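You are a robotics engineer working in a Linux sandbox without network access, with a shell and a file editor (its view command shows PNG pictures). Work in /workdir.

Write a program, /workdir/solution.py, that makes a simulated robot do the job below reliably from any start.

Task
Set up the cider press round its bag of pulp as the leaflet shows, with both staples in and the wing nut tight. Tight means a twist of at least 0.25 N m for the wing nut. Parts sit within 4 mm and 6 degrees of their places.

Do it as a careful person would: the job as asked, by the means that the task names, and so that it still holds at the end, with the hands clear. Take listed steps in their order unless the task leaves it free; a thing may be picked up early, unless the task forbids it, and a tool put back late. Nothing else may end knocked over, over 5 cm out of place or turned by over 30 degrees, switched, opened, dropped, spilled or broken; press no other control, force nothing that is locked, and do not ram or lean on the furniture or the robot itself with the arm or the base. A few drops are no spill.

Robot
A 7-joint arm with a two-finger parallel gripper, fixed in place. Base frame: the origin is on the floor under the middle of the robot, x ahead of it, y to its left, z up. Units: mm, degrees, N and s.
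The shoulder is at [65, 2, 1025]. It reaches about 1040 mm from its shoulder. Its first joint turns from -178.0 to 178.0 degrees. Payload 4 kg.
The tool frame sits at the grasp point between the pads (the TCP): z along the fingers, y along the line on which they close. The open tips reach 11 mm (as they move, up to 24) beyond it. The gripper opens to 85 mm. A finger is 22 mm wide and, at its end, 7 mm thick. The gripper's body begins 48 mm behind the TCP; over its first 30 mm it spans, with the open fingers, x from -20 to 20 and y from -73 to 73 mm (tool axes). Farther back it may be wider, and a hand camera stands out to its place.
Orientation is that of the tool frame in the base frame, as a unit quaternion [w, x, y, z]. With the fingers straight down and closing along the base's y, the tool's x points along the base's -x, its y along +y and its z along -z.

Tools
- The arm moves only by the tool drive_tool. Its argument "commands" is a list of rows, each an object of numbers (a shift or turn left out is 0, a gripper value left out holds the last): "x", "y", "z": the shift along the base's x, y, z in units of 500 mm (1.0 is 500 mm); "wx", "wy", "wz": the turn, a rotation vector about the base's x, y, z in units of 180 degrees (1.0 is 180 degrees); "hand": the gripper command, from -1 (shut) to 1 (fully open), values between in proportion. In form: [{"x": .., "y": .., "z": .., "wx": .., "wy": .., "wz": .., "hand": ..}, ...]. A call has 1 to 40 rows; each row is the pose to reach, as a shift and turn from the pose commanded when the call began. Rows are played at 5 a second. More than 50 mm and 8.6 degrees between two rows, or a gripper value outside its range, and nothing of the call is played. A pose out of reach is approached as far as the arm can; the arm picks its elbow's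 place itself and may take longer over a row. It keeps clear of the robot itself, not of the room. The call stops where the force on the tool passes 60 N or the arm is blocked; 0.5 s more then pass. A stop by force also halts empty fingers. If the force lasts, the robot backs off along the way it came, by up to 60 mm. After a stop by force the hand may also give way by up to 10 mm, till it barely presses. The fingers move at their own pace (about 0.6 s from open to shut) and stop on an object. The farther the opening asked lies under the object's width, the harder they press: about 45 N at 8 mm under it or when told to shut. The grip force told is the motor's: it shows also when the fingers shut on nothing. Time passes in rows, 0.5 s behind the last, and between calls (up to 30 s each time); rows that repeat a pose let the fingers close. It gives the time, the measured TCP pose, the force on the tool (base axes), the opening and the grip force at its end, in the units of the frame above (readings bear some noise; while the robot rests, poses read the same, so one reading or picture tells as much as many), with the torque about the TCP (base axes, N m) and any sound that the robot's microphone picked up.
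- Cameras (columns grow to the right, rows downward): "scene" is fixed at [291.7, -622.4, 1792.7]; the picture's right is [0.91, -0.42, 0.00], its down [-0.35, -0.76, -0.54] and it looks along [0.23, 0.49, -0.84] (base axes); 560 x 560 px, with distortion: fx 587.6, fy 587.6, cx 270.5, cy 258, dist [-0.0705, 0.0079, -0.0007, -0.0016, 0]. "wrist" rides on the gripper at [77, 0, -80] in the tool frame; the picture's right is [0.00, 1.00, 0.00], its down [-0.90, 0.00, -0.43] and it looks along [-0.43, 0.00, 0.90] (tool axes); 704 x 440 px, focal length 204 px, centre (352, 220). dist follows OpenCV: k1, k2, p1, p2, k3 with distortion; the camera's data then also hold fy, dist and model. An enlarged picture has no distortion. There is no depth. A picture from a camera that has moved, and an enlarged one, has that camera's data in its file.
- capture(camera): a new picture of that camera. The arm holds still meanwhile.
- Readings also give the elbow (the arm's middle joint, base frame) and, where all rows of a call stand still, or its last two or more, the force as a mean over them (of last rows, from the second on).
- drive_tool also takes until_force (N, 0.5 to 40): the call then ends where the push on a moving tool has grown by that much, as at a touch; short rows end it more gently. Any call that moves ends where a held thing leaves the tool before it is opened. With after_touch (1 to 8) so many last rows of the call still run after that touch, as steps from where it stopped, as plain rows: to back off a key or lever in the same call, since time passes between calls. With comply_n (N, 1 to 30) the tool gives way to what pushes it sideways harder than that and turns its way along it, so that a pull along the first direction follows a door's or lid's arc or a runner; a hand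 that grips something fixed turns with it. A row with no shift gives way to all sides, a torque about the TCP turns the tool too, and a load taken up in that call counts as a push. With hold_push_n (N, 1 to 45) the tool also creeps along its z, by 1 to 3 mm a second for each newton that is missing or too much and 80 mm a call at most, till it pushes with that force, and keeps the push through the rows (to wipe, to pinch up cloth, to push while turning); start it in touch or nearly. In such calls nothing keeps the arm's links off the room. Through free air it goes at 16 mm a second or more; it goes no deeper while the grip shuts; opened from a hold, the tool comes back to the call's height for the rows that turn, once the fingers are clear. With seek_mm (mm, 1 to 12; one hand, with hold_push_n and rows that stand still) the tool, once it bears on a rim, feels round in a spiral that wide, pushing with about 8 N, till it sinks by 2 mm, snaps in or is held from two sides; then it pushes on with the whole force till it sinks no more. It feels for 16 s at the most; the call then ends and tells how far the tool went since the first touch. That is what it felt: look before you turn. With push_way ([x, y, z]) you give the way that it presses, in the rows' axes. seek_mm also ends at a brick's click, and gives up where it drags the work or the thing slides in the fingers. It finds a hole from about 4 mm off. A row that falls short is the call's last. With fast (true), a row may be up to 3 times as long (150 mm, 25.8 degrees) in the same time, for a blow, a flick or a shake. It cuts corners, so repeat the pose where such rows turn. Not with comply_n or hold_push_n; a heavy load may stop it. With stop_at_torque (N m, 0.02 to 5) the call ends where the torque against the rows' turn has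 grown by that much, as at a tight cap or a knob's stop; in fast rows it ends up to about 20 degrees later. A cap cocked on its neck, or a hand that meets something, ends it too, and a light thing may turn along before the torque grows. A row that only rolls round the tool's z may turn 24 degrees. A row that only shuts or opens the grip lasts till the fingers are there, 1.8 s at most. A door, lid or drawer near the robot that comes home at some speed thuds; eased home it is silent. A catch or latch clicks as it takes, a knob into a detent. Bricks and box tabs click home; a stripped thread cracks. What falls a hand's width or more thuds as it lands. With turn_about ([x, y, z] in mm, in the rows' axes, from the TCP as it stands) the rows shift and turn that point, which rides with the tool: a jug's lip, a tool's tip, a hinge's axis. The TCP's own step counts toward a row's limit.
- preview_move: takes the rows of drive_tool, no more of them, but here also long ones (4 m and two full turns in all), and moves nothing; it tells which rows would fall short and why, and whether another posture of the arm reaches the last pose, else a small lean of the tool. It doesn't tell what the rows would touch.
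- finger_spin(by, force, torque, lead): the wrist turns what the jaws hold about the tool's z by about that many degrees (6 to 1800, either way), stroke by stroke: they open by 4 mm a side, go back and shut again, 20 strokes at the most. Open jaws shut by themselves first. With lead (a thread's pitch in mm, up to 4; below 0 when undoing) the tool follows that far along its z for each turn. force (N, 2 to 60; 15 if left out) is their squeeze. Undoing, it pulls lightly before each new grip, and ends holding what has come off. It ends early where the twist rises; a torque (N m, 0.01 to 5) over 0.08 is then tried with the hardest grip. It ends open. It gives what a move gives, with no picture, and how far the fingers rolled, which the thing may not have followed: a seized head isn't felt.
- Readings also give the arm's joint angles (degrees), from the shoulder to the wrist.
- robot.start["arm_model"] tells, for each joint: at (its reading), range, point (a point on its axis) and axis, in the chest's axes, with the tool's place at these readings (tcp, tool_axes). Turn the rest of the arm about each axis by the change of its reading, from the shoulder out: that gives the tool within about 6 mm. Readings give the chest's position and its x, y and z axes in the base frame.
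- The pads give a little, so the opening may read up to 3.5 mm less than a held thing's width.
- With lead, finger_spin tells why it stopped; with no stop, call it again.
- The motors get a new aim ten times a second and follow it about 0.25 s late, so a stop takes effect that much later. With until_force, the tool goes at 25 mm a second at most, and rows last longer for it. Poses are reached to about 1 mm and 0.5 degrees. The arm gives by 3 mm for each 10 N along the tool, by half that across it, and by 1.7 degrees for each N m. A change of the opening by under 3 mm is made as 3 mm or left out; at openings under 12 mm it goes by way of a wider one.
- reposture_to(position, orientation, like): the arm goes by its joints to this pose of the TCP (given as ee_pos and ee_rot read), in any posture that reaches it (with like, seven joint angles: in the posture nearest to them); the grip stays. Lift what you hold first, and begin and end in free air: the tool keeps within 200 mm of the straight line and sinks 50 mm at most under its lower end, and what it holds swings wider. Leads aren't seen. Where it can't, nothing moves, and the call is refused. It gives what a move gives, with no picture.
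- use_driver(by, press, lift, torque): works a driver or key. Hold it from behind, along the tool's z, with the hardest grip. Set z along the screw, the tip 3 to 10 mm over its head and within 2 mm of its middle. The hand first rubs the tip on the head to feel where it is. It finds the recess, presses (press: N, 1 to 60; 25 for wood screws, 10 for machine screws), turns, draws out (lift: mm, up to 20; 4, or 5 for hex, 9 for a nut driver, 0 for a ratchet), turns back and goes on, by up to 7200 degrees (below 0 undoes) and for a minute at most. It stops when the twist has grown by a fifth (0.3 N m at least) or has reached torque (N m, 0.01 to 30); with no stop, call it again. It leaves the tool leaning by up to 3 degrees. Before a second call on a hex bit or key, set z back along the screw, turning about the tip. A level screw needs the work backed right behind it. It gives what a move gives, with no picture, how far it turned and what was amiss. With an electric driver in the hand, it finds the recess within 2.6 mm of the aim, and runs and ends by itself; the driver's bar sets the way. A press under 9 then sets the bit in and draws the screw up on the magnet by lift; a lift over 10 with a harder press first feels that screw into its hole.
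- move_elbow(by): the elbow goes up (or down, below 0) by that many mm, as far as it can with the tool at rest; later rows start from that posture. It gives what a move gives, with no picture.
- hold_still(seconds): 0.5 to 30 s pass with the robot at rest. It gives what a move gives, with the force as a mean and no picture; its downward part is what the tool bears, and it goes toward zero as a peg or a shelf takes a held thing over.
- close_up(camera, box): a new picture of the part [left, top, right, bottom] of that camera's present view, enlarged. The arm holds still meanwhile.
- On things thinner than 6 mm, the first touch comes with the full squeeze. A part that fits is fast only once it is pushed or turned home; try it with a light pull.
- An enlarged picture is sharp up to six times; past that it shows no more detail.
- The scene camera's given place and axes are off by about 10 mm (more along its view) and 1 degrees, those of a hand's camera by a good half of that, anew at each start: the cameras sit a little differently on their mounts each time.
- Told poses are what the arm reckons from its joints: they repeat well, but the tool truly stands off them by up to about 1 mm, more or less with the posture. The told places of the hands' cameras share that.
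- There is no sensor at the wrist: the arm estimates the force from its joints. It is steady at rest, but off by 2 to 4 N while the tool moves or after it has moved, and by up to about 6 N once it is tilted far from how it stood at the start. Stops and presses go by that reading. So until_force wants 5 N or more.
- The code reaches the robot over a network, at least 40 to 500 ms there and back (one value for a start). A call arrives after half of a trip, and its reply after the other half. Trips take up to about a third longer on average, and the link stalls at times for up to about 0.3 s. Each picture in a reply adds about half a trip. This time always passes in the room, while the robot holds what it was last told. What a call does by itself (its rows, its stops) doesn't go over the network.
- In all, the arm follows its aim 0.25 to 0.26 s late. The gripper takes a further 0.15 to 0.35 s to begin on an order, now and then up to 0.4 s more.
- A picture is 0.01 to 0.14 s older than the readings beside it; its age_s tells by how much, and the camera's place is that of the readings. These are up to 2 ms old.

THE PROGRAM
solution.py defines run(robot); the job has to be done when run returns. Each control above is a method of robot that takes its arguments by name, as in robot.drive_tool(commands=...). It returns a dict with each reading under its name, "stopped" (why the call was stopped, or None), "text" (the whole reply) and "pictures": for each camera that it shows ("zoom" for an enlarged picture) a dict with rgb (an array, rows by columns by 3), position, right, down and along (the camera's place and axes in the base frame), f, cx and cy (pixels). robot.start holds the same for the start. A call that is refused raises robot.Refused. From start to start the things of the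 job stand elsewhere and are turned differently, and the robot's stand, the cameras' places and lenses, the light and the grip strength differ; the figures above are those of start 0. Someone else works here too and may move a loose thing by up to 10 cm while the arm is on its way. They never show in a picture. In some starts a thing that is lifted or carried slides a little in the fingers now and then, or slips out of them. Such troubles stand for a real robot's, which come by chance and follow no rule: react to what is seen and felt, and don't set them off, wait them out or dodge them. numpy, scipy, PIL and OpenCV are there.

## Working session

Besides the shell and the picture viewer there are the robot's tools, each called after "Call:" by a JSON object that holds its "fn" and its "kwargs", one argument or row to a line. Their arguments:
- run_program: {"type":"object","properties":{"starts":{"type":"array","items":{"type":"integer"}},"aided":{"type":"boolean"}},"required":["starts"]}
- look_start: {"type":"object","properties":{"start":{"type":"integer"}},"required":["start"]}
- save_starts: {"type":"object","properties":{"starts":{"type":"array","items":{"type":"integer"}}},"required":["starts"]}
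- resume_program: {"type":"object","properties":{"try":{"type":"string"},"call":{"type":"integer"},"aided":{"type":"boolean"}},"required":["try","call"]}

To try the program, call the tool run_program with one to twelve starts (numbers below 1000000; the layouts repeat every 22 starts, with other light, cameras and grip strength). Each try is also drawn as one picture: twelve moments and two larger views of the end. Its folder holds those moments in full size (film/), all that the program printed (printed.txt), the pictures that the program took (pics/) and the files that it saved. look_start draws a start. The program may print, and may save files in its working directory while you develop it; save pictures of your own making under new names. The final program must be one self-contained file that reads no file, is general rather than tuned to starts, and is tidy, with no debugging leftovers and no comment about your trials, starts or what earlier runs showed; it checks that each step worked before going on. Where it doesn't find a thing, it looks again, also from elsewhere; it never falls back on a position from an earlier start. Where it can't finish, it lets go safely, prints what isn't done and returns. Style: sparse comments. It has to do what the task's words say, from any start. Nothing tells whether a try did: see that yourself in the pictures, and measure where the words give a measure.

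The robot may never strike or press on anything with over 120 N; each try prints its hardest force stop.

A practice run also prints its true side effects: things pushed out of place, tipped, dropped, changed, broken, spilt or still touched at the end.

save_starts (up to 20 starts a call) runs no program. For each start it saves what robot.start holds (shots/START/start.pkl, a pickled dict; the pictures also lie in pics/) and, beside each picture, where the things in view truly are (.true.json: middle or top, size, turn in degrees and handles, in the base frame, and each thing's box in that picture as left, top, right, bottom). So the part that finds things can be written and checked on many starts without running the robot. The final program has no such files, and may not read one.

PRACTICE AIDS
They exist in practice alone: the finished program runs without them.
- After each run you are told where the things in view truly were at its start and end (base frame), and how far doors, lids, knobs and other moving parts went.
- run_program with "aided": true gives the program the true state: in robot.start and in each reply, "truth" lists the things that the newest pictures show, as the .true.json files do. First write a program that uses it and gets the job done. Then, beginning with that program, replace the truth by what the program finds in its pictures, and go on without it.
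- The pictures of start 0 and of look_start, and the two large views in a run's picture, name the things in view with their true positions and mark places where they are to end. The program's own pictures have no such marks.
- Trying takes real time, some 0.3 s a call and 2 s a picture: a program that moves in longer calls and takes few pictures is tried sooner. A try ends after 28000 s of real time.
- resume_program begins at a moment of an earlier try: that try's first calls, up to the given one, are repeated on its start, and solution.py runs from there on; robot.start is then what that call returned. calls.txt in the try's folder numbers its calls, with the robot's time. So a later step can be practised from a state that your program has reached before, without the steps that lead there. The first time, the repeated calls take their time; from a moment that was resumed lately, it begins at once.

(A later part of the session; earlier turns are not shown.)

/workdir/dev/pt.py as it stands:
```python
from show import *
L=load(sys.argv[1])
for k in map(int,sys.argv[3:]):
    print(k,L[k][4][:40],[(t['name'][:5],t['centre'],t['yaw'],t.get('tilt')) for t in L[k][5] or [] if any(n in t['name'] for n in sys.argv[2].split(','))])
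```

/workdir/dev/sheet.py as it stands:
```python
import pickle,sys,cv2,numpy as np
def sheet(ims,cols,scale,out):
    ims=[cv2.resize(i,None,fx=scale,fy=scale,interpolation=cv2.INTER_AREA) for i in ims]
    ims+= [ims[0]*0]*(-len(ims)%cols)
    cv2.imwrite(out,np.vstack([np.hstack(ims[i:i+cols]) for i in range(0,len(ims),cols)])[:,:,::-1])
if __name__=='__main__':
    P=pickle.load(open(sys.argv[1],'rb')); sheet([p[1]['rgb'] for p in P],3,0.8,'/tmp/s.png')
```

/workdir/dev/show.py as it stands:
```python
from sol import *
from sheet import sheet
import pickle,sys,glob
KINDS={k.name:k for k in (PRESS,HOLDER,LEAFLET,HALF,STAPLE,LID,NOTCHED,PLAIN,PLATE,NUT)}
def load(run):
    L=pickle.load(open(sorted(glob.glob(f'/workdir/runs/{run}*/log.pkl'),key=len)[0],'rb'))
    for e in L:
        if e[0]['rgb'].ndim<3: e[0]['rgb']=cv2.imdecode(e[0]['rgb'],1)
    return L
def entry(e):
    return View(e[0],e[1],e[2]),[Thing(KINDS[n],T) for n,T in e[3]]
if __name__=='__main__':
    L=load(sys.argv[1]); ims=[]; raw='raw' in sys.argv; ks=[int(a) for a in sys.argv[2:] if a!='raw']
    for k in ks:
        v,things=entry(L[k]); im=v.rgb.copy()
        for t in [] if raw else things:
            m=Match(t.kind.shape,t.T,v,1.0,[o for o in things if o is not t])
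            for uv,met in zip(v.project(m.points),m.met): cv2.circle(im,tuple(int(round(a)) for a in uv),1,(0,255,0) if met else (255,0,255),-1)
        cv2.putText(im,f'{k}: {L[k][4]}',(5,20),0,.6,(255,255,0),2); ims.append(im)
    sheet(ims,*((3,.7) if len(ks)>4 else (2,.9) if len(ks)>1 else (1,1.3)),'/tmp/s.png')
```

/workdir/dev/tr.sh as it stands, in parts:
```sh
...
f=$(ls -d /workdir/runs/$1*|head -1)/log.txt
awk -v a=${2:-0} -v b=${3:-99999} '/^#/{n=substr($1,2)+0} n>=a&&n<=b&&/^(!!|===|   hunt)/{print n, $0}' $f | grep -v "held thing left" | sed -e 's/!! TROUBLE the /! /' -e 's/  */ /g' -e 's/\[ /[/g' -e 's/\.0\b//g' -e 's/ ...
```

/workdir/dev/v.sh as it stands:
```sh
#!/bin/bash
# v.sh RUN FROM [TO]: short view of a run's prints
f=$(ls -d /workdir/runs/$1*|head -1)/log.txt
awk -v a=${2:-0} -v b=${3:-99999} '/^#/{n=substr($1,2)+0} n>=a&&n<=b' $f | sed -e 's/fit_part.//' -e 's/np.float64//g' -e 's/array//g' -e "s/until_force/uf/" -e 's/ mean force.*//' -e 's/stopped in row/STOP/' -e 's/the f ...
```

```bash
cd /workdir/dev; cat tr.sh; for s in 40 45; do echo "== $s"; awk '/^#/{n=$1} /^=== DRILL|^!! TROUBLE/{print n,$0} /^   hunt/{s=$0; sub(/;.*TRUE/," TRUE",s); print n,s} /^   plan/&&0{print}' ../runs/024_start$s/log.txt | sed -e 's/\.0//g; s/  */ /g; s/!! TROUBLE the/!/' | cut -c1-150 | awk '/DRILL/{p=/plate|half lid|staple|basket/} p' | head -70; done
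```

```text
#!/bin/bash
# tr.sh RUN FROM TO: troubles, hunts and plans only
f=$(ls -d /workdir/runs/$1*|head -1)/log.txt
awk -v a=${2:-0} -v b=${3:-99999} '/^#/{n=substr($1,2)+0} n>=a&&n<=b&&/^(!!|===|   hunt)/{print n, $0}' $f | grep -v "held thing left" | sed -e 's/!! TROUBLE the /! /' -e 's/  */ /g' -e 's/\[ /[/g' -e 's/\.0\b//g' -e 's/\. / /g' -e 's/\.\]/]/g' | cut -c1-${W:-200}
== 40
#68 === DRILL pressure plate
#79 ! pressure plate left the fingers
#87 hunt pressure plate 0.83 [ 697. -251. 751.] lie 0 TRUE [([698, -250, 751], 159, 0)]
#144 === DRILL half lid
#154 ! half lid left the fingers
#162 hunt half lid 0.79 [ 693. -203. 756.] lie 0 TRUE [([693, -202, 757], 112, 0), ([657, -444, 757], -98, 0)]
#326 === DRILL pressure plate
#337 ! pressure plate left the fingers
#346 hunt pressure plate 0.69 [ 709. -120. 751.] lie 1 TRUE [([709, -119, 751], -121, 180)]
#373 hunt pressure plate 02 [ 711. -263. 764.] lie 1 TRUE [([700, -251, 758], -73, 147)]
#373 hunt pressure plate 0.88 [ 699. -252. 758.] lie 1 TRUE [([700, -251, 758], -73, 147)]
#383 ! fingers met something by the pressure plate
#391 hunt pressure plate 0.18 [ 713. -260. 758.] lie 1 TRUE [([699, -251, 758], -72, 146)]
#391 hunt pressure plate 0.84 [ 699. -251. 758.] lie 1 TRUE [([699, -251, 758], -72, 146)]
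#401 ! fingers met something by the pressure plate
#409 hunt pressure plate 0.18 [ 710. -260. 758.] lie 1 TRUE [([698, -250, 758], -72, 147)]
#409 hunt pressure plate 0.86 [ 698. -250. 757.] lie 1 TRUE [([698, -250, 758], -72, 147)]
#420 ! pressure plate is not where it was
#428 hunt pressure plate 0.76 [ 685. -255. 753.] lie 1 TRUE [([686, -254, 753], -41, 172)]
#439 ! pressure plate is not where it was
#447 hunt pressure plate 0.80 [ 685. -255. 752.] lie 1 TRUE [([686, -254, 752], -42, 175)]
#455 ! pressure plate is not where it was
#463 hunt pressure plate 0.79 [ 685. -255. 752.] lie 1 TRUE [([686, -254, 752], -42, 175)]
#471 ! pressure plate is not where it was
#479 hunt pressure plate 0.82 [ 685. -255. 752.] lie 1 TRUE [([686, -254, 752], -42, 175)]
#487 ! pressure plate is not where it was
#495 hunt pressure plate 0.80 [ 685. -255. 752.] lie 1 TRUE [([686, -254, 752], -42, 175)]
#506 ! pressure plate is not where it was
#514 hunt pressure plate 0.80 [ 685. -255. 751.] lie 1 TRUE [([685, -254, 752], -42, 176)]
#522 ! pressure plate is not where it was
#530 hunt pressure plate 0.79 [ 685. -255. 751.] lie 1 TRUE [([685, -254, 752], -42, 176)]
#538 ! pressure plate is not where it was
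#546 hunt pressure plate 0.78 [ 685. -255. 752.] lie 1 TRUE [([685, -254, 752], -42, 176)]
#554 ! pressure plate is not where it was
#562 hunt pressure plate 0.79 [ 685. -255. 752.] lie 1 TRUE [([685, -254, 752], -42, 176)]
#570 ! pressure plate is not where it was
#573 === DRILL half lid
#583 ! half lid left the fingers
#591 hunt half lid 0.64 [ 762. -244. 768.] lie 0 TRUE [([763, -243, 768], 86, 15), ([657, -444, 757], -98, 0)]
#680 === DRILL staple
#691 ! staple left the fingers
#700 hunt staple 0.80 [593. 190. 744.] lie 1 TRUE [([447, -180, 772], -90, 0), ([591, 189, 744], 34, 90)]
#713 ! arm was stopped on its way (stopped in row 3: the held thing left the tool; the commanded pose is now the measured one)
#713 ! staple left the fingers
#721 hunt staple 0.69 [595. 187. 743.] lie 1 TRUE [([447, -180, 772], -90, 0), ([591, 189, 744], 31, 90)]
#739 hunt staple 0.35 [545. 218. 745.] lie 1 TRUE [([447, -180, 772], -90, 0), ([529, 210, 744], 85, 90)]
#739 hunt staple 0.51 [532. 208. 748.] lie 1 TRUE [([447, -180, 772], -90, 0), ([529, 210, 744], 85, 90)]
#765 hunt staple 0.55 [489. 423. 741.] lie 1 TRUE [([447, -180, 772], -90, 0), ([488, 423, 744], -120, 90)]
#765 hunt staple 0.62 [491. 424. 747.] lie 1 TRUE [([447, -180, 772], -90, 0), ([488, 423, 744], -120, 90)]
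#804 === DRILL basket half
#815 ! basket half left the fingers
#823 hunt basket half 0.85 [698. 254. 777.] lie 1 TRUE [([626, -207, 779], -160, 90), ([698, 254, 779], -116, 90)]
#846 ! basket half is not where it was
#855 hunt basket half 08 [568. 106. 916.] lie 0 TRUE [([626, -207, 779], -160, 90), ([555, 246, 791], -94, 0)]
#855 hunt basket half 09 [432. 312. 904.] lie 0 TRUE [([626, -207, 779], -160, 90), ([555, 246, 791], -94, 0)]
#861 hunt basket half 0.13 [565. -61. 963.] lie 2 TRUE [([626, -207, 779], -160, 90), ([555, 246, 791], -94, 0)]
#861 hunt basket half 0.16 [ 562. -67. 1008.] lie 3 TRUE [([626, -207, 779], -160, 90), ([555, 246, 791], -94, 0)]
#868 hunt basket half 03 [626. 245. 855.] lie 0 TRUE [([626, -207, 779], -160, 90), ([555, 246, 791], -94, 0)]
#868 hunt basket half 06 [608. 212. 900.] lie 3 TRUE [([626, -207, 779], -160, 90), ([555, 246, 791], -94, 0)]
#874 hunt basket half 08 [565. -54. 972.] lie 1 TRUE [([626, -207, 779], -160, 90), ([555, 246, 791], -94, 0)]
#874 hunt basket half 0.13 [585. -54. 989.] lie 1 TRUE [([626, -207, 779], -160, 90), ([555, 246, 791], -94, 0)]
#881 hunt basket half 0.13 [537. 260. 868.] lie 3 TRUE [([626, -207, 779], -160, 90), ([555, 246, 791], -94, 0)]
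#881 hunt basket half 0.12 [547. 251. 908.] lie 0 TRUE [([626, -207, 779], -160, 90), ([555, 246, 791], -94, 0)]
#888 hunt basket half 08 [537. 265. 884.] lie 3 TRUE [([626, -207, 779], -160, 90), ([555, 246, 791], -94, 0)]
#888 hunt basket half 0.11 [558. 245. 868.] lie 2 TRUE [([626, -207, 779], -160, 90), ([555, 246, 791], -94, 0)]
#895 hunt basket half 0.13 [498. 252. 869.] lie 3 TRUE [([626, -207, 779], -160, 90), ([555, 246, 791], -94, 0)]
#895 hunt basket half 0.17 [521. 232. 914.] lie 3 TRUE [([626, -207, 779], -160, 90), ([555, 246, 791], -94, 0)]
#895 ! basket half is lost
== 45
#120 === DRILL pressure plate
#131 ! pressure plate left the fingers
#140 hunt pressure plate 06 [ 606. -218. 780.] lie 0 TRUE [([643, -475, 751], -173, 179)]
#140 hunt pressure plate 0.16 [586. -61. 851.] lie 1 TRUE [([643, -475, 751], -173, 179)]
#146 hunt pressure plate 0.15 [602. -11. 834.] lie 1 TRUE [([643, -475, 751], -173, 179)]
#146 hunt pressure plate 0.15 [588. -14. 825.] lie 1 TRUE [([643, -475, 751], -173, 179)]
#152 hunt pressure plate 04 [ 392. -139. 803.] lie 0 TRUE [([643, -475, 751], -173, 179)]
#152 hunt pressure plate 0.12 [552. -67. 858.] lie 0 TRUE [([643, -475, 751], -173, 179)]
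#160 hunt pressure plate 0.87 [ 642. -474. 750.] lie 1 TRUE [([643, -475, 751], -173, 179)]
#181 ! arm fell short of its goal
#187 ! pressure plate is not where it was
#196 hunt pressure plate 0.76 [456. 363. 751.] lie 0 TRUE [([457, 363, 751], 123, 0)]
#253 === DRILL half lid
#263 ! half lid left the fingers
#271 hunt half lid 0.35 [ 849. -153. 752.] lie 2 TRUE [([412, -253, 757], 170, 0), ([866, -152, 757], -100, 0)]
#464 === DRILL pressure plate
#474 ! pressure plate left the fingers
#482 hunt pressure plate 0.77 [637. -60. 750.] lie 1 TRUE []
#507 hunt pressure plate 0.85 [466. 333. 750.] lie 1 TRUE [([466, 333, 751], -155, 180)]
#533 hunt pressure plate 0.74 [436. 355. 751.] lie 0 TRUE [([436, 355, 751], 31, 0)]
#552 === DRILL half lid
#562 ! half lid left the fingers
#571 hunt half lid 0.58 [ 537. -460. 765.] lie 0 TRUE [([412, -253, 757], 170, 0), ([540, -466, 753], -80, 151)]
#571 hunt half lid 0.74 [ 538. -467. 751.] lie 2 TRUE [([412, -253, 757], 170, 0), ([540, -466, 753], -80, 151)]
#584 ! fingers did not close on the half lid
#592 hunt half lid 0.69 [ 536. -453. 753.] lie 2 TRUE [([412, -253, 757], 170, 0), ([538, -453, 753], -77, 151)]
#604 ! fingers did not close on the half lid
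#612 hunt half lid 0.74 [ 535. -442. 752.] lie 2 TRUE [([412, -253, 757], 170, 0), ([536, -441, 753], -75, 151)]
#638 hunt half lid 0.85 [ 529. -343. 756.] lie 0 TRUE [([412, -253, 757], 170, 0), ([530, -343, 757], 145, 0)]
#702 === DRILL staple
#713 ! staple left the fingers
#721 hunt staple 0.49 [438. -62. 747.] lie 1 TRUE [([442, -62, 748], 122, 99), ([397, 230, 772], -90, 0)]
#721 hunt staple 0.48 [439. -62. 747.] lie 1 TRUE [([442, -62, 748], 122, 99), ([397, 230, 772], -90, 0)]
#776 hunt staple 0.48 [ 488. -136. 745.] lie 1 TRUE [([489, -138, 744], -180, 90), ([397, 230, 772], -90, 0)]
#776 hunt staple 0.63 [ 490. -137. 747.] lie 1 TRUE [([489, -138, 744], -180, 90), ([397, 230, 772], -90, 0)]
#814 === DRILL basket half
#824 ! basket half left the fingers
#833 hunt basket half 0.81 [639. 424. 777.] lie 1 TRUE [([648, -47, 791], 102, 0), ([640, 424, 779], 180, 90)]
#855 ! basket half is not where it was
#864 hunt basket half 0.76 [532. 253. 790.] lie 0 TRUE [([648, -47, 791], 102, 0), ([531, 253, 791], -22, 0)]
```

```bash
cd /workdir/dev; bash tr.sh 024_start9 0 420 | sed 's/;.*TRUE/ TRUE/' | cut -c1-140 | head -60; W=220 bash v.sh 024_start9 84 106 | cut -c1-200 | head -50
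```

```text
28 === DRILL notched block
38 ! notched block left the fingers
48 hunt notched block 0.81 [461 271 752] lie 0 TRUE [([533, 389, 753], -148, 0), ([461, 271, 753], 153, 0)]
68 === DRILL pressure plate
78 ! pressure plate left the fingers
86 hunt pressure plate 0.00 [615 -275 771] lie 0 TRUE [([613, -276, 768], 136, 175)]
86 hunt pressure plate 0.00 [618 -268 754] lie 0 TRUE [([613, -276, 768], 136, 175)]
93 hunt pressure plate 0.22 [615 -273 752] lie 0 TRUE [([613, -276, 768], 136, 175)]
93 hunt pressure plate 0.22 [615 -274 767] lie 0 TRUE [([613, -276, 768], 136, 175)]
99 hunt pressure plate 0.14 [621 -274 763] lie 0 TRUE [([613, -276, 768], 136, 175)]
99 hunt pressure plate 0.36 [616 -278 761] lie 1 TRUE [([613, -276, 768], 136, 175)]
108 ! pressure plate is not where it was
116 hunt pressure plate 0.00 [614 -274 769] lie 0 TRUE [([613, -276, 768], 136, 175)]
116 hunt pressure plate 0.23 [615 -274 766] lie 0 TRUE [([613, -276, 768], 136, 175)]
122 hunt pressure plate 0.12 [684 -74 834] lie 1 TRUE [([613, -276, 768], 136, 175)]
122 hunt pressure plate 0.14 [690 -65 820] lie 1 TRUE [([613, -276, 768], 136, 175)]
128 hunt pressure plate 0.06 [394 -94 753] lie 0 TRUE [([613, -276, 768], 136, 175)]
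128 hunt pressure plate 0.09 [399 -22 755] lie 1 TRUE [([613, -276, 768], 136, 175)]
135 hunt pressure plate 0.05 [795 -152 835] lie 1 TRUE [([613, -276, 768], 136, 175)]
135 hunt pressure plate 0.12 [766 -188 843] lie 0 TRUE [([613, -276, 768], 136, 175)]
141 hunt pressure plate 0.00 [393 -441 747] lie 0 TRUE [([613, -276, 768], 136, 175)]
141 hunt pressure plate 0.01 [554 -400 773] lie 0 TRUE [([613, -276, 768], 136, 175)]
148 hunt pressure plate 0.01 [819 -314 783] lie 0 TRUE [([613, -276, 768], 136, 175)]
148 hunt pressure plate 0.02 [626 -339 758] lie 1 TRUE [([613, -276, 768], 136, 175)]
154 hunt pressure plate 0.01 [556 -270 757] lie 0 TRUE [([613, -276, 768], 136, 175)]
154 hunt pressure plate 0.14 [336 -196 756] lie 1 TRUE [([613, -276, 768], 136, 175)]
154 ! pressure plate is lost
156 === DRILL notched block
167 ! notched block left the fingers
175 hunt notched block 0.90 [726 -258 753] lie 3 TRUE [([727, -259, 752], 139, 90), ([557, 287, 753], 0, 0)]
201 hunt notched block 0.12 [556 -294 760] lie 2 TRUE [([559, -289, 768], 135, 90), ([557, 287, 753], 0, 0)]
201 hunt notched block 0.35 [557 -287 771] lie 2 TRUE [([559, -289, 768], 135, 90), ([557, 287, 753], 0, 0)]
213 hunt notched block 0.23 [609 -253 760] lie 0 TRUE [([559, -289, 768], 135, 90), ([557, 287, 753], 0, 0)]
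213 hunt notched block 0.19 [765 -177 890] lie 1 TRUE [([559, -289, 768], 135, 90), ([557, 287, 753], 0, 0)]
220 hunt notched block 0.10 [794 -154 836] lie 0 TRUE [([559, -289, 768], 135, 90), ([557, 287, 753], 0, 0)]
220 hunt notched block 0.25 [752 -187 881] lie 1 TRUE [([559, -289, 768], 135, 90), ([557, 287, 753], 0, 0)]
228 hunt notched block 0.24 [582 -327 794] lie 1 TRUE [([559, -289, 768], 135, 90), ([557, 287, 753], 0, 0)]
228 hunt notched block 0.23 [577 -300 797] lie 1 TRUE [([559, -289, 768], 135, 90), ([557, 287, 753], 0, 0)]
235 hunt notched block 0.23 [599 -32 983] lie 3 TRUE [([559, -289, 768], 135, 90), ([557, 287, 753], 0, 0)]
235 hunt notched block 0.27 [589 -3 972] lie 2 TRUE [([559, -289, 768], 135, 90), ([557, 287, 753], 0, 0)]
242 hunt notched block 0.17 [376 -538 750] lie 2 TRUE [([559, -289, 768], 135, 90), ([557, 287, 753], 0, 0)]
242 hunt notched block 0.18 [371 -461 756] lie 2 TRUE [([559, -289, 768], 135, 90), ([557, 287, 753], 0, 0)]
242 ! notched block is lost
244 === DRILL half lid
255 ! half lid left the fingers
263 hunt half lid 0.29 [590 -281 759] lie 0 TRUE [([589, -283, 757], -75, 0), ([596, -207, 757], -84, 0)]
263 hunt half lid 0.23 [586 -297 757] lie 2 TRUE [([589, -283, 757], -75, 0), ([596, -207, 757], -84, 0)]
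269 hunt half lid 0.19 [599 -198 774] lie 0 TRUE [([589, -283, 757], -75, 0), ([596, -207, 757], -84, 0)]
269 hunt half lid 0.16 [642 44 952] lie 2 TRUE [([589, -283, 757], -75, 0), ([596, -207, 757], -84, 0)]
276 hunt half lid 0.23 [728 -128 854] lie 0 TRUE [([589, -283, 757], -75, 0), ([596, -207, 757], -84, 0)]
276 hunt half lid 0.32 [731 -130 827] lie 2 TRUE [([589, -283, 757], -75, 0), ([596, -207, 757], -84, 0)]
289 hunt half lid 0.29 [588 31 892] lie 0 TRUE [([589, -283, 757], -75, 0), ([596, -207, 757], -84, 0)]
289 hunt half lid 0.22 [396 -132 762] lie 2 TRUE [([589, -283, 757], -75, 0), ([596, -207, 757], -84, 0)]
303 hunt half lid 0.24 [591 -282 758] lie 0 TRUE [([589, -283, 757], -75, 0), ([596, -207, 757], -84, 0)]
303 hunt half lid 0.17 [590 -293 769] lie 0 TRUE [([589, -283, 757], -75, 0), ([596, -207, 757], -84, 0)]
310 hunt half lid 0.37 [568 -274 759] lie 0 TRUE [([589, -283, 757], -75, 0), ([596, -207, 757], -84, 0)]
310 hunt half lid 0.28 [553 -263 768] lie 0 TRUE [([589, -283, 757], -75, 0), ([596, -207, 757], -84, 0)]
322 hunt half lid 0.12 [413 -348 768] lie 1 TRUE [([589, -283, 757], -75, 0), ([596, -207, 757], -84, 0)]
322 hunt half lid 0.22 [328 -189 758] lie 2 TRUE [([589, -283, 757], -75, 0), ([596, -207, 757], -84, 0)]
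329 ! half lid is lost
#84 pic29 ance/find_lost/hunt/look_round/look_down
#85 t224 t/hunt/look_round/look_down/travel/go/go n22 p[618. -183.6 1008.6] F[0.3 -0.5 0.5] M[0.16, 0.14, -0.03] gap 54.3 gf 0.1 q[4 34 16 73 18 66 -89] 
#86 pic30 ance/find_lost/hunt/look_round/look_down
 fit half lid 0.76 moved [0.3 0. 0. ] [-0. -0. 0.4] at [523.1 -419.1 755.8] yaw -77.6 tilt 0.0
 fit half lid 0.15 moved [-1.4 7.9 0. ] [0. -0. -0.3] at [597.5 -285.9 755.8] yaw -82.3 tilt 0.0
 fit wing nut 0.85 moved [-0.3 -0.1 0. ] [0. 0. -0.1] at [829.1 -274.8 756.8] yaw 45.6 tilt 0.0
 search half lid 0.37 (([589.3, -280.5, 755.8]), (-74.2))
 search pressure plate 0.16 (([622.6, -261.8, 749.8]), (2.0))
 hunt pressure plate 0.00 [615. -275. 771.] lie 0; 0.00 [614. -275. 767.] lie 1 0s TRUE [([613.0, -276.0, 768.0], 136.0, 175)]
 hunt pressure plate 0.00 [618. -268. 754.] lie 0; 0.00 [618. -268. 755.] lie 0; 0.00 [618. -268. 755.] lie 0 9s TRUE [([613.0, -276.0, 768.0], 136.0, 175)]
#87 t236 t/hunt/look_round/look_down/travel/go/go n15 p[601.7 -154.6 1028.6] F[-0.9 -0.7 -0.4] M[0.14, 0.05, 0.09] gap 54.3 gf 0.1 q[-23 23 -10 85 6 53 -5] 
#88 pic31 ance/find_lost/hunt/look_round/look_down
#89 t240 t/hunt/look_round/look_down/travel/go/go n13 p[585.8 -291.9 1005.5] F[-3.4 -0.4 0.4] M[-0.08, -0.4, 0.07] gap 54.3 gf 0.0 q[-62 40 -37 71 -2 63 79] 
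#90 pic32 ance/find_lost/hunt/look_round/look_down
#91 t242 /hunt/look_round/look_down/travel/unwind n0 {'by': 250} p[585.9 -291.4 1005. ] F[-3.9 -0.4 -0.5] M[0.11, -0.49, 0.03] gap 54.3 gf 0.0 q[-52 36 -18 71 -17 64 89] out of reach, approached as fa
#92 t247 t/hunt/look_round/look_down/travel/go/go n21 p[659.2 -30.2 1005.1] F[1.1 -1.8 2.3] M[0.38, 0.28, 0.21] gap 54.3 gf 0.1 q[27 36 31 73 8 62 -82] 
#93 pic33 ance/find_lost/hunt/look_round/look_down
 fit basket half 0.84 moved [0.2 -0.2 -0. ] [-0. 0. -0.1] at [730.5 -127. 789.8] yaw 57.2 tilt 0.0
 fit wing nut 0.84 moved [-0.1 0.2 0. ] [0. 0. 0.1] at [829. -274.6 756.8] yaw 45.7 tilt 0.0
 search half lid 0.25 (([584.9, -281.4, 755.8]), (-80.4))
 search pressure plate 0.22 (([722.1, -50.3, 749.8]), (-1.1))
 hunt pressure plate 0.22 [615. -273. 752.] lie 0; 0.00 [613. -275. 767.] lie 1 0s TRUE [([613.0, -276.0, 768.0], 136.0, 175)]
 hunt pressure plate 0.22 [615. -274. 767.] lie 0; 0.20 [614. -276. 767.] lie 0; 0.20 [614. -276. 767.] lie 0 9s TRUE [([613.0, -276.0, 768.0], 136.0, 175)]
#94 t259 t/hunt/look_round/look_down/travel/go/go n13 p[482.4 -167.8 1053.3] F[-0.4 -0.3 1. ] M[0.05, 0.13, 0.07] gap 54.3 gf 0.1 q[-11 16 15 87 -5 72 4] 
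#95 pic34 ance/find_lost/hunt/look_round/look_down
#96 t262 t/hunt/look_round/look_down/travel/go/go n14 p[450.8 -304.7 1025.2] F[-1.4 1.5 -0.7] M[-0.34, -0.16, -0.06] gap 54.3 gf 0.1 q[-49 29 3 76 -22 81 94] 
#97 pic35 ance/find_lost/hunt/look_round/look_down
#98 t268 t/hunt/look_round/look_down/travel/go/go n22 p[552.6 -46.7 1025. ] F[0.4 -0.6 0.8] M[0.01, 0.12, -0.01] gap 54.3 gf 0.1 q[29 31 37 77 2 78 -78] 
#99 pic36 ance/find_lost/hunt/look_round/look_down
 fit half lid 0.64 moved [-0.5 0.2 -0. ] [0. -0. -0.] at [522.6 -418.9 755.8] yaw -77.7 tilt 0.0
 search half lid 0.41 (([588.8, -280.8, 755.8]), (-74.5))
 fit pressure plate 0.00 moved [0. 0. 0.] [0. 0. -0.] at [615.2 0.8 931.8] yaw 30.0 tilt 0.0
 fit pressure plate 0.00 moved [0. 0. 0.] [0. -0. 0.] at [615.2 0.8 931.8] yaw 60.0 tilt 0.0
 fit pressure plate 0.00 moved [0. 0. 0.] [0. -0. -0.] at [615.2 0.8 931.8] yaw 90.0 tilt 0.0
 fit pressure plate 0.00 moved [0. 0. 0.] [0. -0. 0.] at [615.2 0.8 931.8] yaw 120.0 tilt 0.0
 fit pressure plate 0.00 moved [0. 0. 0.] [0. -0. -0.] at [615.2 0.8 931.8] yaw 150.0 tilt 0.0
 fit pressure plate 0.00 moved [0. 0. 0.] [0. -0. -0.] at [615.2 0.8 931.8] yaw 180.0 tilt 0.0
 search pressure plate 0.15 (([625.9, -270.8, 749.8]), (-1.6))
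 hunt pressure plate 0.14 [621. -274. 763.] lie 0; 0.00 [615. -274. 769.] lie 1 0s TRUE [([613.0, -276.0, 768.0], 136.0, 175)]
 hunt pressure plate 0.36 [616. -278. 761.] lie 1; 0.36 [616. -278. 761.] lie 1; 0.36 [616. -278. 761.] lie 1 9s TRUE [([613.0, -276.0, 768.0], 136.0, 175)]
#100 t278 /hunt/look_round/look_down/travel/unwind n0 {'by': 250} p[552.4 -46.8 1025.3] F[1.2 -1. 0. ] M[0.05, 0.23, -0.12] gap 54.3 gf 0.0 q[23 30 27 77 8 78 -82] out of reach, approached as far as t
#101 t281 t/hunt/look_round/look_down/travel/go/go n13 p[519.8 -230.6 1065.7] F[-0.2 0.6 0.8] M[-0.02, 0.18, 0.04] gap 54.3 gf 0.0 q[-17 19 14 82 -6 67 5] 
#102 pic37 ance/find_lost/hunt/look_round/look_down
#103 t285 t/hunt/look_round/look_down/travel/go/go n13 p[478.2 -363.5 1039.4] F[-2.5 1.1 -0.6] M[-0.09, -0.24, 0.06] gap 54.3 gf 0.1 q[-58 32 -8 69 -20 77 89] 
#104 pic38 ance/find_lost/hunt/look_round/look_down
#105 t290 t/hunt/look_round/look_down/travel/go/go n22 p[600.6 -117.7 1039.6] F[0.5 -0.7 2. ] M[0.23, 0.21, -0.03] gap 54.3 gf 0.1 q[17 33 30 70 7 74 -80] 
#106 pic39 ance/find_lost/hunt/look_round/look_down
 fit pressure plate 0.32 moved [-1.2 3.6 0. ] [-0. -0. 0.1] at [614.8 -274.2 749.8] yaw -140.5 tilt 180.0
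 fit pressure plate 0.69 moved [-1.1 1.6 4.6] [6.6 5. 0.3] at [614.9 -276.2 765.4] yaw -140.4 tilt 166.6
 plan pressure plate [614.9 -276.2 765.4] cost 27.80 (([5.7, -5.7, -7. ]), 84, ([-27. , 618.9, 784.2, 40.1, 8. , -64.1]), ([-25.7, 593.2, 773.9, 61.9, -21.7, 70.7])) 2.1s
```

```bash
cd /workdir/dev; W=200 bash v.sh 024_start40 346 439 | grep -v "look_down\|back_off\|fit notch\|fit basket\|fit staple\|fit plain\|0.00 moved\|hunt " | cut -c1-190 | head -64
```

```text
 fit wing nut 0.77 moved [-0.3 0.2 0. ] [-0. -0. 0.2] at [537.8 -214.7 757.7] yaw 0.1 tilt 0.0
 search basket half 0.80 (([738.6, -83.9, 790.7]), (86.2))
 search pressure plate 0.18 (([715.8, -114.4, 750.7]), (-0.3))
 fit pressure plate 0.80 moved [0.2 -0.3 -0. ] [-0. -0. -0.4] at [709.1 -120.1 750.7] yaw -0.5 tilt 180.0
 fit pressure plate 0.84 moved [0.3 -0.4 -0.5] [-1.9 -1.2 -0.1] at [709.1 -120.2 750.6] yaw -0.3 tilt 177.5
 plan pressure plate [709.1 -120.1 750.7] cost inf None 1.6s
 plan pressure plate [689.6 -243.3 750.7] cost 31.19 (([-3.6, 6.3, -7.4]), 84, ([-21.7, 673.9, 769. , 47.5, -6.9, -98.3]), ([28.7, 624.2, 775.8, -62. , -1.4, -88.7])) 1.0s
 plan pressure plate [689.6 -243.3 750.7] cost 31.19 (([-7. , 1.9, -7.4]), 84, ([-21.7, 673.9, 769. , 47.5, -6.9, -98.3]), ([28.7, 624.2, 775.8, -62. , -1.4, -88.7])) 1.0s
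 plan pressure plate [689.6 -243.3 750.7] cost 31.19 (([-6.3, -3.6, -7.4]), 84, ([-21.7, 673.9, 769. , 47.5, -6.9, -98.3]), ([28.7, 624.2, 775.8, -62. , -1.4, -88.7])) 1.0s
 plan pressure plate [689.6 -243.3 750.7] cost 31.19 (([-1.9, -7. , -7.4]), 84, ([-21.7, 673.9, 769. , 47.5, -6.9, -98.3]), ([28.7, 624.2, 775.8, -62. , -1.4, -88.7])) 1.0s
 plan pressure plate [689.6 -243.3 750.7] cost 31.19 (([3.6, -6.3, -7.4]), 84, ([-21.7, 673.9, 769. , 47.5, -6.9, -98.3]), ([28.7, 624.2, 775.8, -62. , -1.4, -88.7])) 1.0s
 plan pressure plate [689.6 -243.3 750.7] cost 31.19 (([7. , -1.9, -7.4]), 84, ([-21.7, 673.9, 769. , 47.5, -6.9, -98.3]), ([28.7, 624.2, 775.8, -62. , -1.4, -88.7])) 1.0s
 plan pressure plate [689.6 -243.3 750.7] cost 31.19 (([6.3, 3.6, -7.4]), 84, ([-21.7, 673.9, 769. , 47.5, -6.9, -98.3]), ([28.7, 624.2, 775.8, -62. , -1.4, -88.7])) 1.0s
 plan pressure plate [689.6 -243.3 750.7] cost 31.19 (([1.9, 7. , -7.4]), 84, ([-21.7, 673.9, 769. , 47.5, -6.9, -98.3]), ([28.7, 624.2, 775.8, -62. , -1.4, -88.7])) 1.0s
 plan pressure plate [617.5 282.5 750.7] cost 30.76 (([-3.6, -6.3, -7.4]), 84, ([27.5, 624.6, 769. , -48. , -2.1, 92.5]), ([-22.8, 672.2, 775.8, 61.5, -7.8, 82.8])) 1.2s
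 plan pressure plate [617.5 282.5 750.7] cost 30.76 (([1.9, -7. , -7.4]), 84, ([27.5, 624.6, 769. , -48. , -2.1, 92.5]), ([-22.8, 672.2, 775.8, 61.5, -7.8, 82.8])) 1.2s
 plan pressure plate [617.5 282.5 750.7] cost 30.76 (([6.3, -3.6, -7.4]), 84, ([27.5, 624.6, 769. , -48. , -2.1, 92.5]), ([-22.8, 672.2, 775.8, 61.5, -7.8, 82.8])) 1.1s
 plan pressure plate [617.5 282.5 750.7] cost 30.76 (([7. , 1.9, -7.4]), 84, ([27.5, 624.6, 769. , -48. , -2.1, 92.5]), ([-22.8, 672.2, 775.8, 61.5, -7.8, 82.8])) 1.2s
 plan pressure plate [617.5 282.5 750.7] cost 30.76 (([3.6, 6.3, -7.4]), 84, ([27.5, 624.6, 769. , -48. , -2.1, 92.5]), ([-22.8, 672.2, 775.8, 61.5, -7.8, 82.8])) 1.3s
 plan pressure plate [617.5 282.5 750.7] cost 30.76 (([-1.9, 7. , -7.4]), 84, ([27.5, 624.6, 769. , -48. , -2.1, 92.5]), ([-22.8, 672.2, 775.8, 61.5, -7.8, 82.8])) 1.2s
 plan pressure plate [617.5 282.5 750.7] cost 30.76 (([-6.3, 3.6, -7.4]), 84, ([27.5, 624.6, 769. , -48. , -2.1, 92.5]), ([-22.8, 672.2, 775.8, 61.5, -7.8, 82.8])) 1.1s
 plan pressure plate [617.5 282.5 750.7] cost 30.76 (([-7. , -1.9, -7.4]), 84, ([27.5, 624.6, 769. , -48. , -2.1, 92.5]), ([-22.8, 672.2, 775.8, 61.5, -7.8, 82.8])) 1.1s
 plan pressure plate [709.1 -120.1 750.7] cost 21.38 (([1. , 1. , -7.8]), 84, ([-10.6, 661.2, 769.4, 4.6, 6.6, -35. ]), ([-21.1, 676.3, 769.4, -2.9, 7.5, 21.1])) 5.8s
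#353 t1082 work/advance/take/travel/go/go n16 p[718.8 -128.9 862.9] F[-0.9 0.1 -0.8] M[0.07, -0.16, 0.05] gap 84.2 gf 0.2 q[-12 69 8 22 -11 96 -31] 
#354 pic110 work/advance/take/grasp
 fit pressure plate 0.70 moved [-0. 0.1 -0. ] [-0. 0. 0.6] at [709.1 -120. 750.7] yaw 0.1 tilt 180.0
#355 t1084 work/advance/take/grasp/go/go n2 p[718.2 -127.6 838.9] F[0.2 0.4 -1.2] M[-0.01, 0.06, -0.02] gap 84.2 gf 0.0 q[-12 69 7 27 -11 91 -30] 
#356 t1089 work/advance/take/grasp/ease n15 {'uf': 10} p[710.2 -120.3 768.9] F[0.4 0.5 -0.5] M[-0.06, -0.06, 0.07] gap 84.2 gf 0.1 q[-11 70 7 36 -11 80 -29] 
#357 pic111 work/advance/take/grasp
 fit pressure plate 0.83 moved [0.2 -0.1 0. ] [0. 0. 0.3] at [709.3 -120.1 750.7] yaw 0.4 tilt 180.0
#358 t1092 work/advance/take/grasp n4 p[710.6 -119.7 769.7] F[0.9 -0.5 -1.6] M[0.22, 0.01, -0.04] gap 65.7 gf 25.6 q[-10 70 7 36 -11 81 -29] 
#359 t1094 work/advance/take/go/go n7 p[710.2 -119.7 819.6] F[0. 0.2 -2.9] M[0.04, -0.04, -0.15] gap 65.7 gf 25.6 q[-11 68 7 33 -11 86 -30] 
#360 t1098 work/advance/set_aside/carry/go/go n13 p[680.1 -237.5 889.3] F[-1.1 0.4 -3.1] M[-0.03, -0.15, 0.07] gap 65.7 gf 25.7 q[-19 67 6 21 -3 99 21] 
#361 pic112 work/advance/set_aside/inspect_hold
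 fit pressure plate 0.89 moved [0.8 -0.3 -1.3] [0.6 2. 0.2] at [679.4 -238.5 871.3] yaw 44.7 tilt 177.8
 fit pressure plate 0.80 moved [0.2 -0.4 -0.3] [0.3 1. 0. ] at [678.7 -238.4 870.4] yaw 44.9 tilt 178.9
#362 t1106 work/advance/set_aside/ease n38 {'uf': 7} p[691.5 -242.1 781.8] F[1.5 1.5 -0.9] M[-0.26, 0.15, 0.08] gap 65.7 gf 25.4 q[-19 76 6 21 -3 91 21] STOP 33: touch
#363 t1108 work/advance/set_aside/release n4 p[691.5 -242.1 782. ] F[0.9 1.5 0. ] M[-0.32, 0.08, 0.08] gap 75.2 gf 0.1 q[-19 76 6 21 -3 91 21] 
#364 t1110 work/advance/set_aside/release/go/go n7 p[695. -242. 806.2] F[-1.4 1.4 0.1] M[-0.12, -0.17, -0.03] gap 75.2 gf 0.1 q[-19 77 6 15 -3 96 21] 
#365 t1112 work/advance/set_aside/release/go/go n5 p[685.1 -235.2 865.7] F[1. 0.8 -0.4] M[-0.01, 0.07, -0.16] gap 75.2 gf 0.1 q[-18 72 6 16 -2 101 20] 
 fit half lid 0.63 moved [-0. -0.2 0. ] [-0. -0. -0.] at [656.9 -445.3 756.8] yaw -98.5 tilt 0.0
 fit wing nut 0.80 moved [0.1 0.1 0. ] [-0. 0. -0.3] at [537.9 -214.6 757.7] yaw -0.2 tilt 0.0
 search basket half 0.14 (([668.9, -169.7, 790.7]), (-49.7))
 search pressure plate 0.16 (([716.8, -247.4, 750.7]), (1.1))
 fit pressure plate 0.24 moved [8. -8. 0.] [-0. 0. 2.6] at [707.4 -259.5 750.7] yaw 128.6 tilt 180.0
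 fit pressure plate 0.93 moved [0. -0.3 -0.5] [-0.3 0.2 -0.1] at [699.4 -251.8 757.3] yaw 124.2 tilt 146.6
 plan pressure plate [699.4 -251.8 757.3] cost 24.55 (([8.6, 5. , -5. ]), 84, ([-21.1, 691.8, 774.9, -37. , -2.1, 127.5]), ([-16.5, 649.2, 772.8, -65.6, -1.7, -88.5])) 2.3s
#380 t1170 work/advance/take/travel/go/go n36 p[723. -193.3 850.7] F[0.9 0.7 1.1] M[0.14, 0.25, -0.06] gap 84.5 gf 0.0 q[-2 76 -5 20 40 96 107] 
#381 pic119 work/advance/take/grasp
 fit pressure plate 0.88 moved [0.4 -1.8 -0.1] [-0.3 -0.4 0.2] at [699.8 -253.6 757.1] yaw 124.4 tilt 147.1
#382 t1172 work/advance/take/grasp/go/go n2 p[718.2 -209.5 830.7] F[2.5 1.5 2.5] M[0.08, 0.48, -0.2] gap 84.5 gf 0.0 q[-3 75 -4 26 40 90 104] 
#383 t1176 work/advance/take/grasp/ease n15 {'uf': 10} p[708.3 -246.3 782.1] F[3.1 0.7 0.8] M[0.02, 0.49, -0.22] gap 84.5 gf 0.1 q[-8 76 -7 32 42 84 103] STOP 15: touch
!! TROUBLE the fingers met something by the pressure plate
 fit half lid 0.62 moved [0. 0.2 0. ] [-0. 0. 0.] at [656.9 -445.1 756.8] yaw -98.5 tilt 0.0
 fit wing nut 0.78 moved [0. -0.2 0. ] [-0. 0. -0.] at [537.9 -214.8 757.7] yaw -0.3 tilt 0.0
 search basket half 0.13 (([690.5, -182.6, 790.7]), (-35.3))
 search pressure plate 0.15 (([713.1, -266.5, 750.7]), (2.2))
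 fit pressure plate 0.23 moved [8.1 -8.1 0. ] [0. -0. -0.3] at [706.8 -259.5 750.7] yaw -128.9 tilt 180.0
 fit pressure plate 0.91 moved [0. -0.2 -0.1] [-0.1 -0.1 -0. ] at [698.7 -251.6 757.4] yaw -129.7 tilt 146.0
 plan pressure plate [698.7 -251.6 757.4] cost 24.06 (([-5.6, 9.7, -3.2]), 84, ([-21.1, 687.8, 774.9, -35.5, -21.8, 140.9]), ([-16.5, 649.3, 769.3, -63.2, -1.7, -88.5])) 2.4s
#398 t1236 work/advance/take/travel/go/go n38 p[690. -184.3 846.1] F[-0.2 1.2 1.4] M[0.04, 0.22, 0.09] gap 84.5 gf 0.0 q[-1 55 -6 73 56 60 85] 
#399 pic126 work/advance/take/grasp
 fit pressure plate 0.77 moved [0.5 -1.1 -0.4] [0.4 0.4 -0.4] at [699.2 -252.7 757. ] yaw -130.1 tilt 145.5
#400 t1238 work/advance/take/grasp/go/go n2 p[694.4 -203.1 827.1] F[0.4 2.3 0.6] M[-0.24, 0.19, -0.03] gap 84.5 gf 0.1 q[-3 57 -5 71 55 59 87] 
```

```bash
cd /workdir/dev; python3 pt.py 024_start40 basket 103 104 105 106 107 109 110 111 112 113 | cut -c1-200; python3 show.py 024_start40 107 111 112 113
```

```text
103 332 work/advance/take/grasp [('baske', [713.0, -136.0, 791.0], 77.0, 0), ('baske', [723.0, 217.0, 791.0], 74.0, 0)]
104 341 ance/find_lost/hunt/look_round/look_ [('baske', [739.0, -84.0, 791.0], 86.0, 0), ('baske', [723.0, 217.0, 791.0], 74.0, 0)]
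105 343 ance/find_lost/hunt/look_round/look_ [('baske', [739.0, -84.0, 791.0], 86.0, 0), ('baske', [723.0, 217.0, 791.0], 74.0, 0)]
106 346 ance/find_lost/hunt/look_round/look_ [('baske', [739.0, -84.0, 791.0], 86.0, 0), ('baske', [723.0, 217.0, 791.0], 74.0, 0)]
107 348 ance/find_lost/hunt/look_round/look_ [('baske', [739.0, -84.0, 791.0], 86.0, 0), ('baske', [723.0, 217.0, 791.0], 74.0, 0)]
109 352 ance/find_lost/hunt/look_round/look_ [('baske', [739.0, -84.0, 791.0], 86.0, 0), ('baske', [723.0, 217.0, 791.0], 74.0, 0)]
110 354 work/advance/take/grasp [('baske', [739.0, -84.0, 791.0], 86.0, 0), ('baske', [723.0, 217.0, 791.0], 74.0, 0)]
111 357 work/advance/take/grasp [('baske', [739.0, -84.0, 791.0], 86.0, 0), ('baske', [723.0, 217.0, 791.0], 74.0, 0)]
112 361 work/advance/set_aside/inspect_hold [('baske', [682.0, -177.0, 779.0], -138.0, 90), ('baske', [723.0, 217.0, 791.0], 74.0, 0)]
113 369 ance/find_lost/hunt/look_round/look_ [('baske', [679.0, -179.0, 778.0], 41.0, 90), ('baske', [723.0, 217.0, 791.0], 74.0, 0)]
```

View /tmp/s.png

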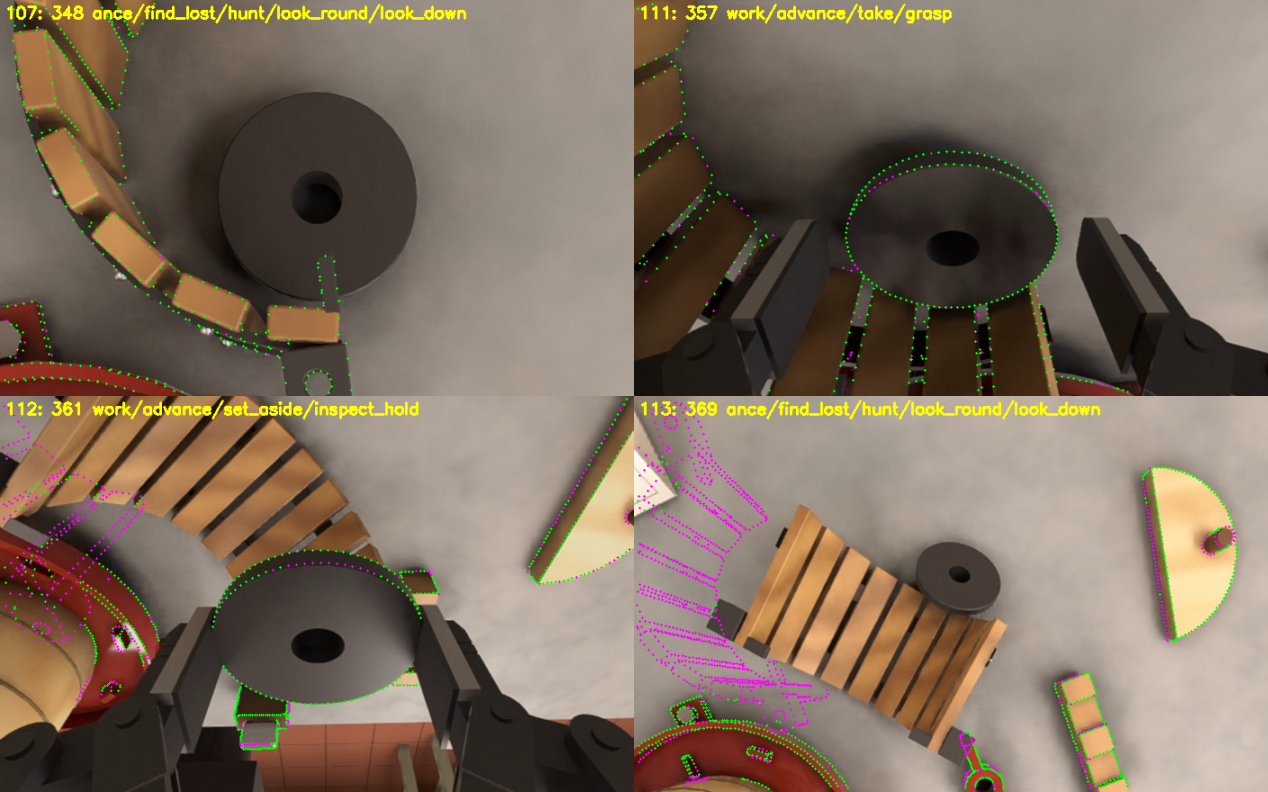

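```bash
cd /workdir/dev; W=200 bash v.sh 024_start9 420 470 | grep  "plan\|hunt \|TROUBLE\|set_aside/release n" | sed 's/;.*TRUE/ TRUE/'| cut -c1-170 | awk 'NR<=4||/hunt|release/' | head -14; echo; W=200 bash v.sh 024_start9 889 1000 | grep  "plan\|hunt \|TROUBLE\|set_aside/release n" | sed 's/;.*TRUE/ TRUE/'| grep -v "cost inf" | cut -c1-190 | uniq -w 30 | head -30;  bash tr.sh 024_start14 0 52 | cut -c1-200; bash tr.sh 024_start14 340 348 | cut -c1-200
```

```text
 hunt wing nut 0.80 [557. -336. 759.] lie 0 TRUE [([556.0, -338.0, 758.0], -60.0, 0)]
 plan wing nut [556.9 -336.1 756.9] cost 2.04 (([-0. , -0. , 30.4]), 50, ([-34.1, 599.9, 769.3, 0. , -0. , -5.7]), ([0.1, 555.2, 973.2, -0. , 0. , -10.1])) 0.1s
 plan wing nut [563.6 -326.1 756.8] cost 2.18 (([0. , 0. , 30.4]), 50, ([-32.9, 600. , 769.2, 0. , -0. , -127.1]), ([0.1, 555.2, 973.2, -0. , 0. , -10.1])) 0.1s
 plan wing nut [563.6 -326.1 756.8] cost 2.07 (([0. , 0. , 30.4]), 50, ([-32.9, 600. , 769.2, 0. , -0. , -82.1]), ([0.1, 555.2, 973.2, -0. , 0. , -10.1])) 0.1s
 hunt wing nut 0.80 [521. -319. 759.] lie 0 TRUE [([520.0, -321.0, 758.0], -58.0, 0)]
 hunt wing nut 0.76 [521. -319. 759.] lie 0 TRUE [([520.0, -321.0, 758.0], -58.0, 0)]

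 plan staple [497. 180.2 770.9] cost 0.88 (([-0. , 0. , 29.3]), 26, ([22.4, 472.7, 804.1, 0. , 0. , -112.4]), ([0.1, 465.1, 902.2, -0.1, 0. , 89.9])) 0.1s
!! TROUBLE the staple left the fingers
 hunt staple 0.65 [643. 278. 745.] lie 1 TRUE []
 hunt staple 0.51 [591. 295. 742.] lie 1 TRUE []
 hunt staple 0.67 [591. 295. 743.] lie 1 TRUE []
 hunt staple 0.46 [534. 267. 745.] lie 1 TRUE []
 hunt staple 0.65 [536. 267. 742.] lie 1 TRUE []
 hunt staple 0.65 [593. 258. 741.] lie 1 TRUE []
 hunt staple 0.69 [535. 273. 743.] lie 1 TRUE []
 hunt staple 0.47 [581. 257. 747.] lie 1 TRUE []
 hunt staple 0.59 [580. 258. 749.] lie 1 TRUE []
28 === DRILL notched block
36 ! notched block left the fingers
44 hunt notched block 0.91 [207 826 752] lie 0; 0.91 [207 826 752] lie 0; 0.63 [207 826 752] lie 2 6s TRUE [([373, 597, 753], -115, 0), ([207, 825, 753], 171, 0)]
51 ! notched block is out of reach
346 === DRILL notched block
346 ! notched block is out of reach
```

```bash
cd /workdir/dev; awk '/^#/{n=substr($1,2)+0} n>=889&&n<=1010' ../runs/024_start9/log.txt | awk '/^   hunt/{h=$0;sub(/;.*/,"",h);print h;c=0} /^   plan/{c++; if(c==1)print; last=$0; if($0!~/inf/)ok++} /take\/travel\/go/{print "  LAST(" c "," ok ")" last; ok=0} /fit staple/&&p{print;p=0} /pic.*inspect_hold/{p=1} /set_aside\/ease|set_aside\/release n|TROUBLE/{print}' | sed -e 's/  */ /g; s/np.float64//g; s/array//g' | cut -c1-230 | head -40; grep -n "pic" ../runs/024_start14/log.txt | sed -n 20,24p;  W=200 bash v.sh 024_start14 44 52 | grep plan | cut -c1-160| head -5
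```

```text
 plan staple [497. 180.2 770.9] cost 0.88 (([-0. , 0. , 29.3]), 26, ([ 22.4, 472.7, 804.1, 0. , 0. , -112.4]), ([ 0.1, 465.1, 902.2, -0.1, 0. , 89.9])) 0.1s
 LAST(1,1) plan staple [497. 180.2 770.9] cost 0.88 (([-0. , 0. , 29.3]), 26, ([ 22.4, 472.7, 804.1, 0. , 0. , -112.4]), ([ 0.1, 465.1, 902.2, -0.1, 0. , 89.9])) 0.1s
!! TROUBLE the staple left the fingers
 hunt staple 0.65 [643. 278. 745.] lie 1
 plan staple [641.6 278.4 742.8] cost inf None 0.1s
 hunt staple 0.51 [591. 295. 742.] lie 1
 hunt staple 0.67 [591. 295. 743.] lie 1
 plan staple [589.8 295.5 742.8] cost inf None 0.2s
 hunt staple 0.46 [534. 267. 745.] lie 1
 hunt staple 0.65 [536. 267. 742.] lie 1
 plan staple [532.9 268.9 742.8] cost inf None 0.2s
 hunt staple 0.65 [593. 258. 741.] lie 1
 plan staple [590.4 255.7 742.8] cost inf None 0.1s
 hunt staple 0.69 [535. 273. 743.] lie 1
 plan staple [534.3 273.3 742.8] cost inf None 0.1s
 hunt staple 0.47 [581. 257. 747.] lie 1
 hunt staple 0.59 [580. 258. 749.] lie 1
 plan staple [582. 253.2 742.8] cost inf None 0.1s
 hunt staple 0.49 [578. 256. 748.] lie 1
 hunt staple 0.57 [578. 256. 748.] lie 1
87:#44 pic19 ance/find_lost/hunt/look_round/look_down
91:#46 pic20 ance/find_lost/hunt/look_round/look_down
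93:#48 pic21 ance/find_lost/hunt/look_round/look_down
96:#51 pic22 ance/find_lost/hunt/look_round/look_down
124:#56 pic23 work/advance/take/grasp
 plan notched block [206.6 825.7 752.5] cost inf None 0.1s
 plan notched block [290.1 634.7 752.6] cost 1.51 (([-44., 0., 31.]), 42, ([73.6, 661.3, 770.5, 0. , -0. , -73.6]), ([50. , 552.5, 908.5, 0.1, -0.1, 85. ])) 0.5
 plan notched block [290.1 634.7 752.6] cost 1.50 (([-44., 0., 31.]), 42, ([71.7, 635.4, 770.5, 0. , -0. , -26.7]), ([50. , 552.5, 908.5, 0.1, -0.1, 85. ])) 0.5
 plan notched block [290.1 634.7 752.6] cost 1.49 (([-44., 0., 31.]), 42, ([68.7, 633.8, 770.5, 0. , -0. , 21.3]), ([50. , 552.5, 908.5, 0.1, -0.1, 85. ])) 0.5s
 plan notched block [290.1 634.7 752.6] cost 1.57 (([-44., 0., 31.]), 42, ([66.6, 657.6, 770.5, 0. , -0. , -111.6]), ([58.9, 567.1, 908.6, 0. , -0.1, 76.1])) 0.
```

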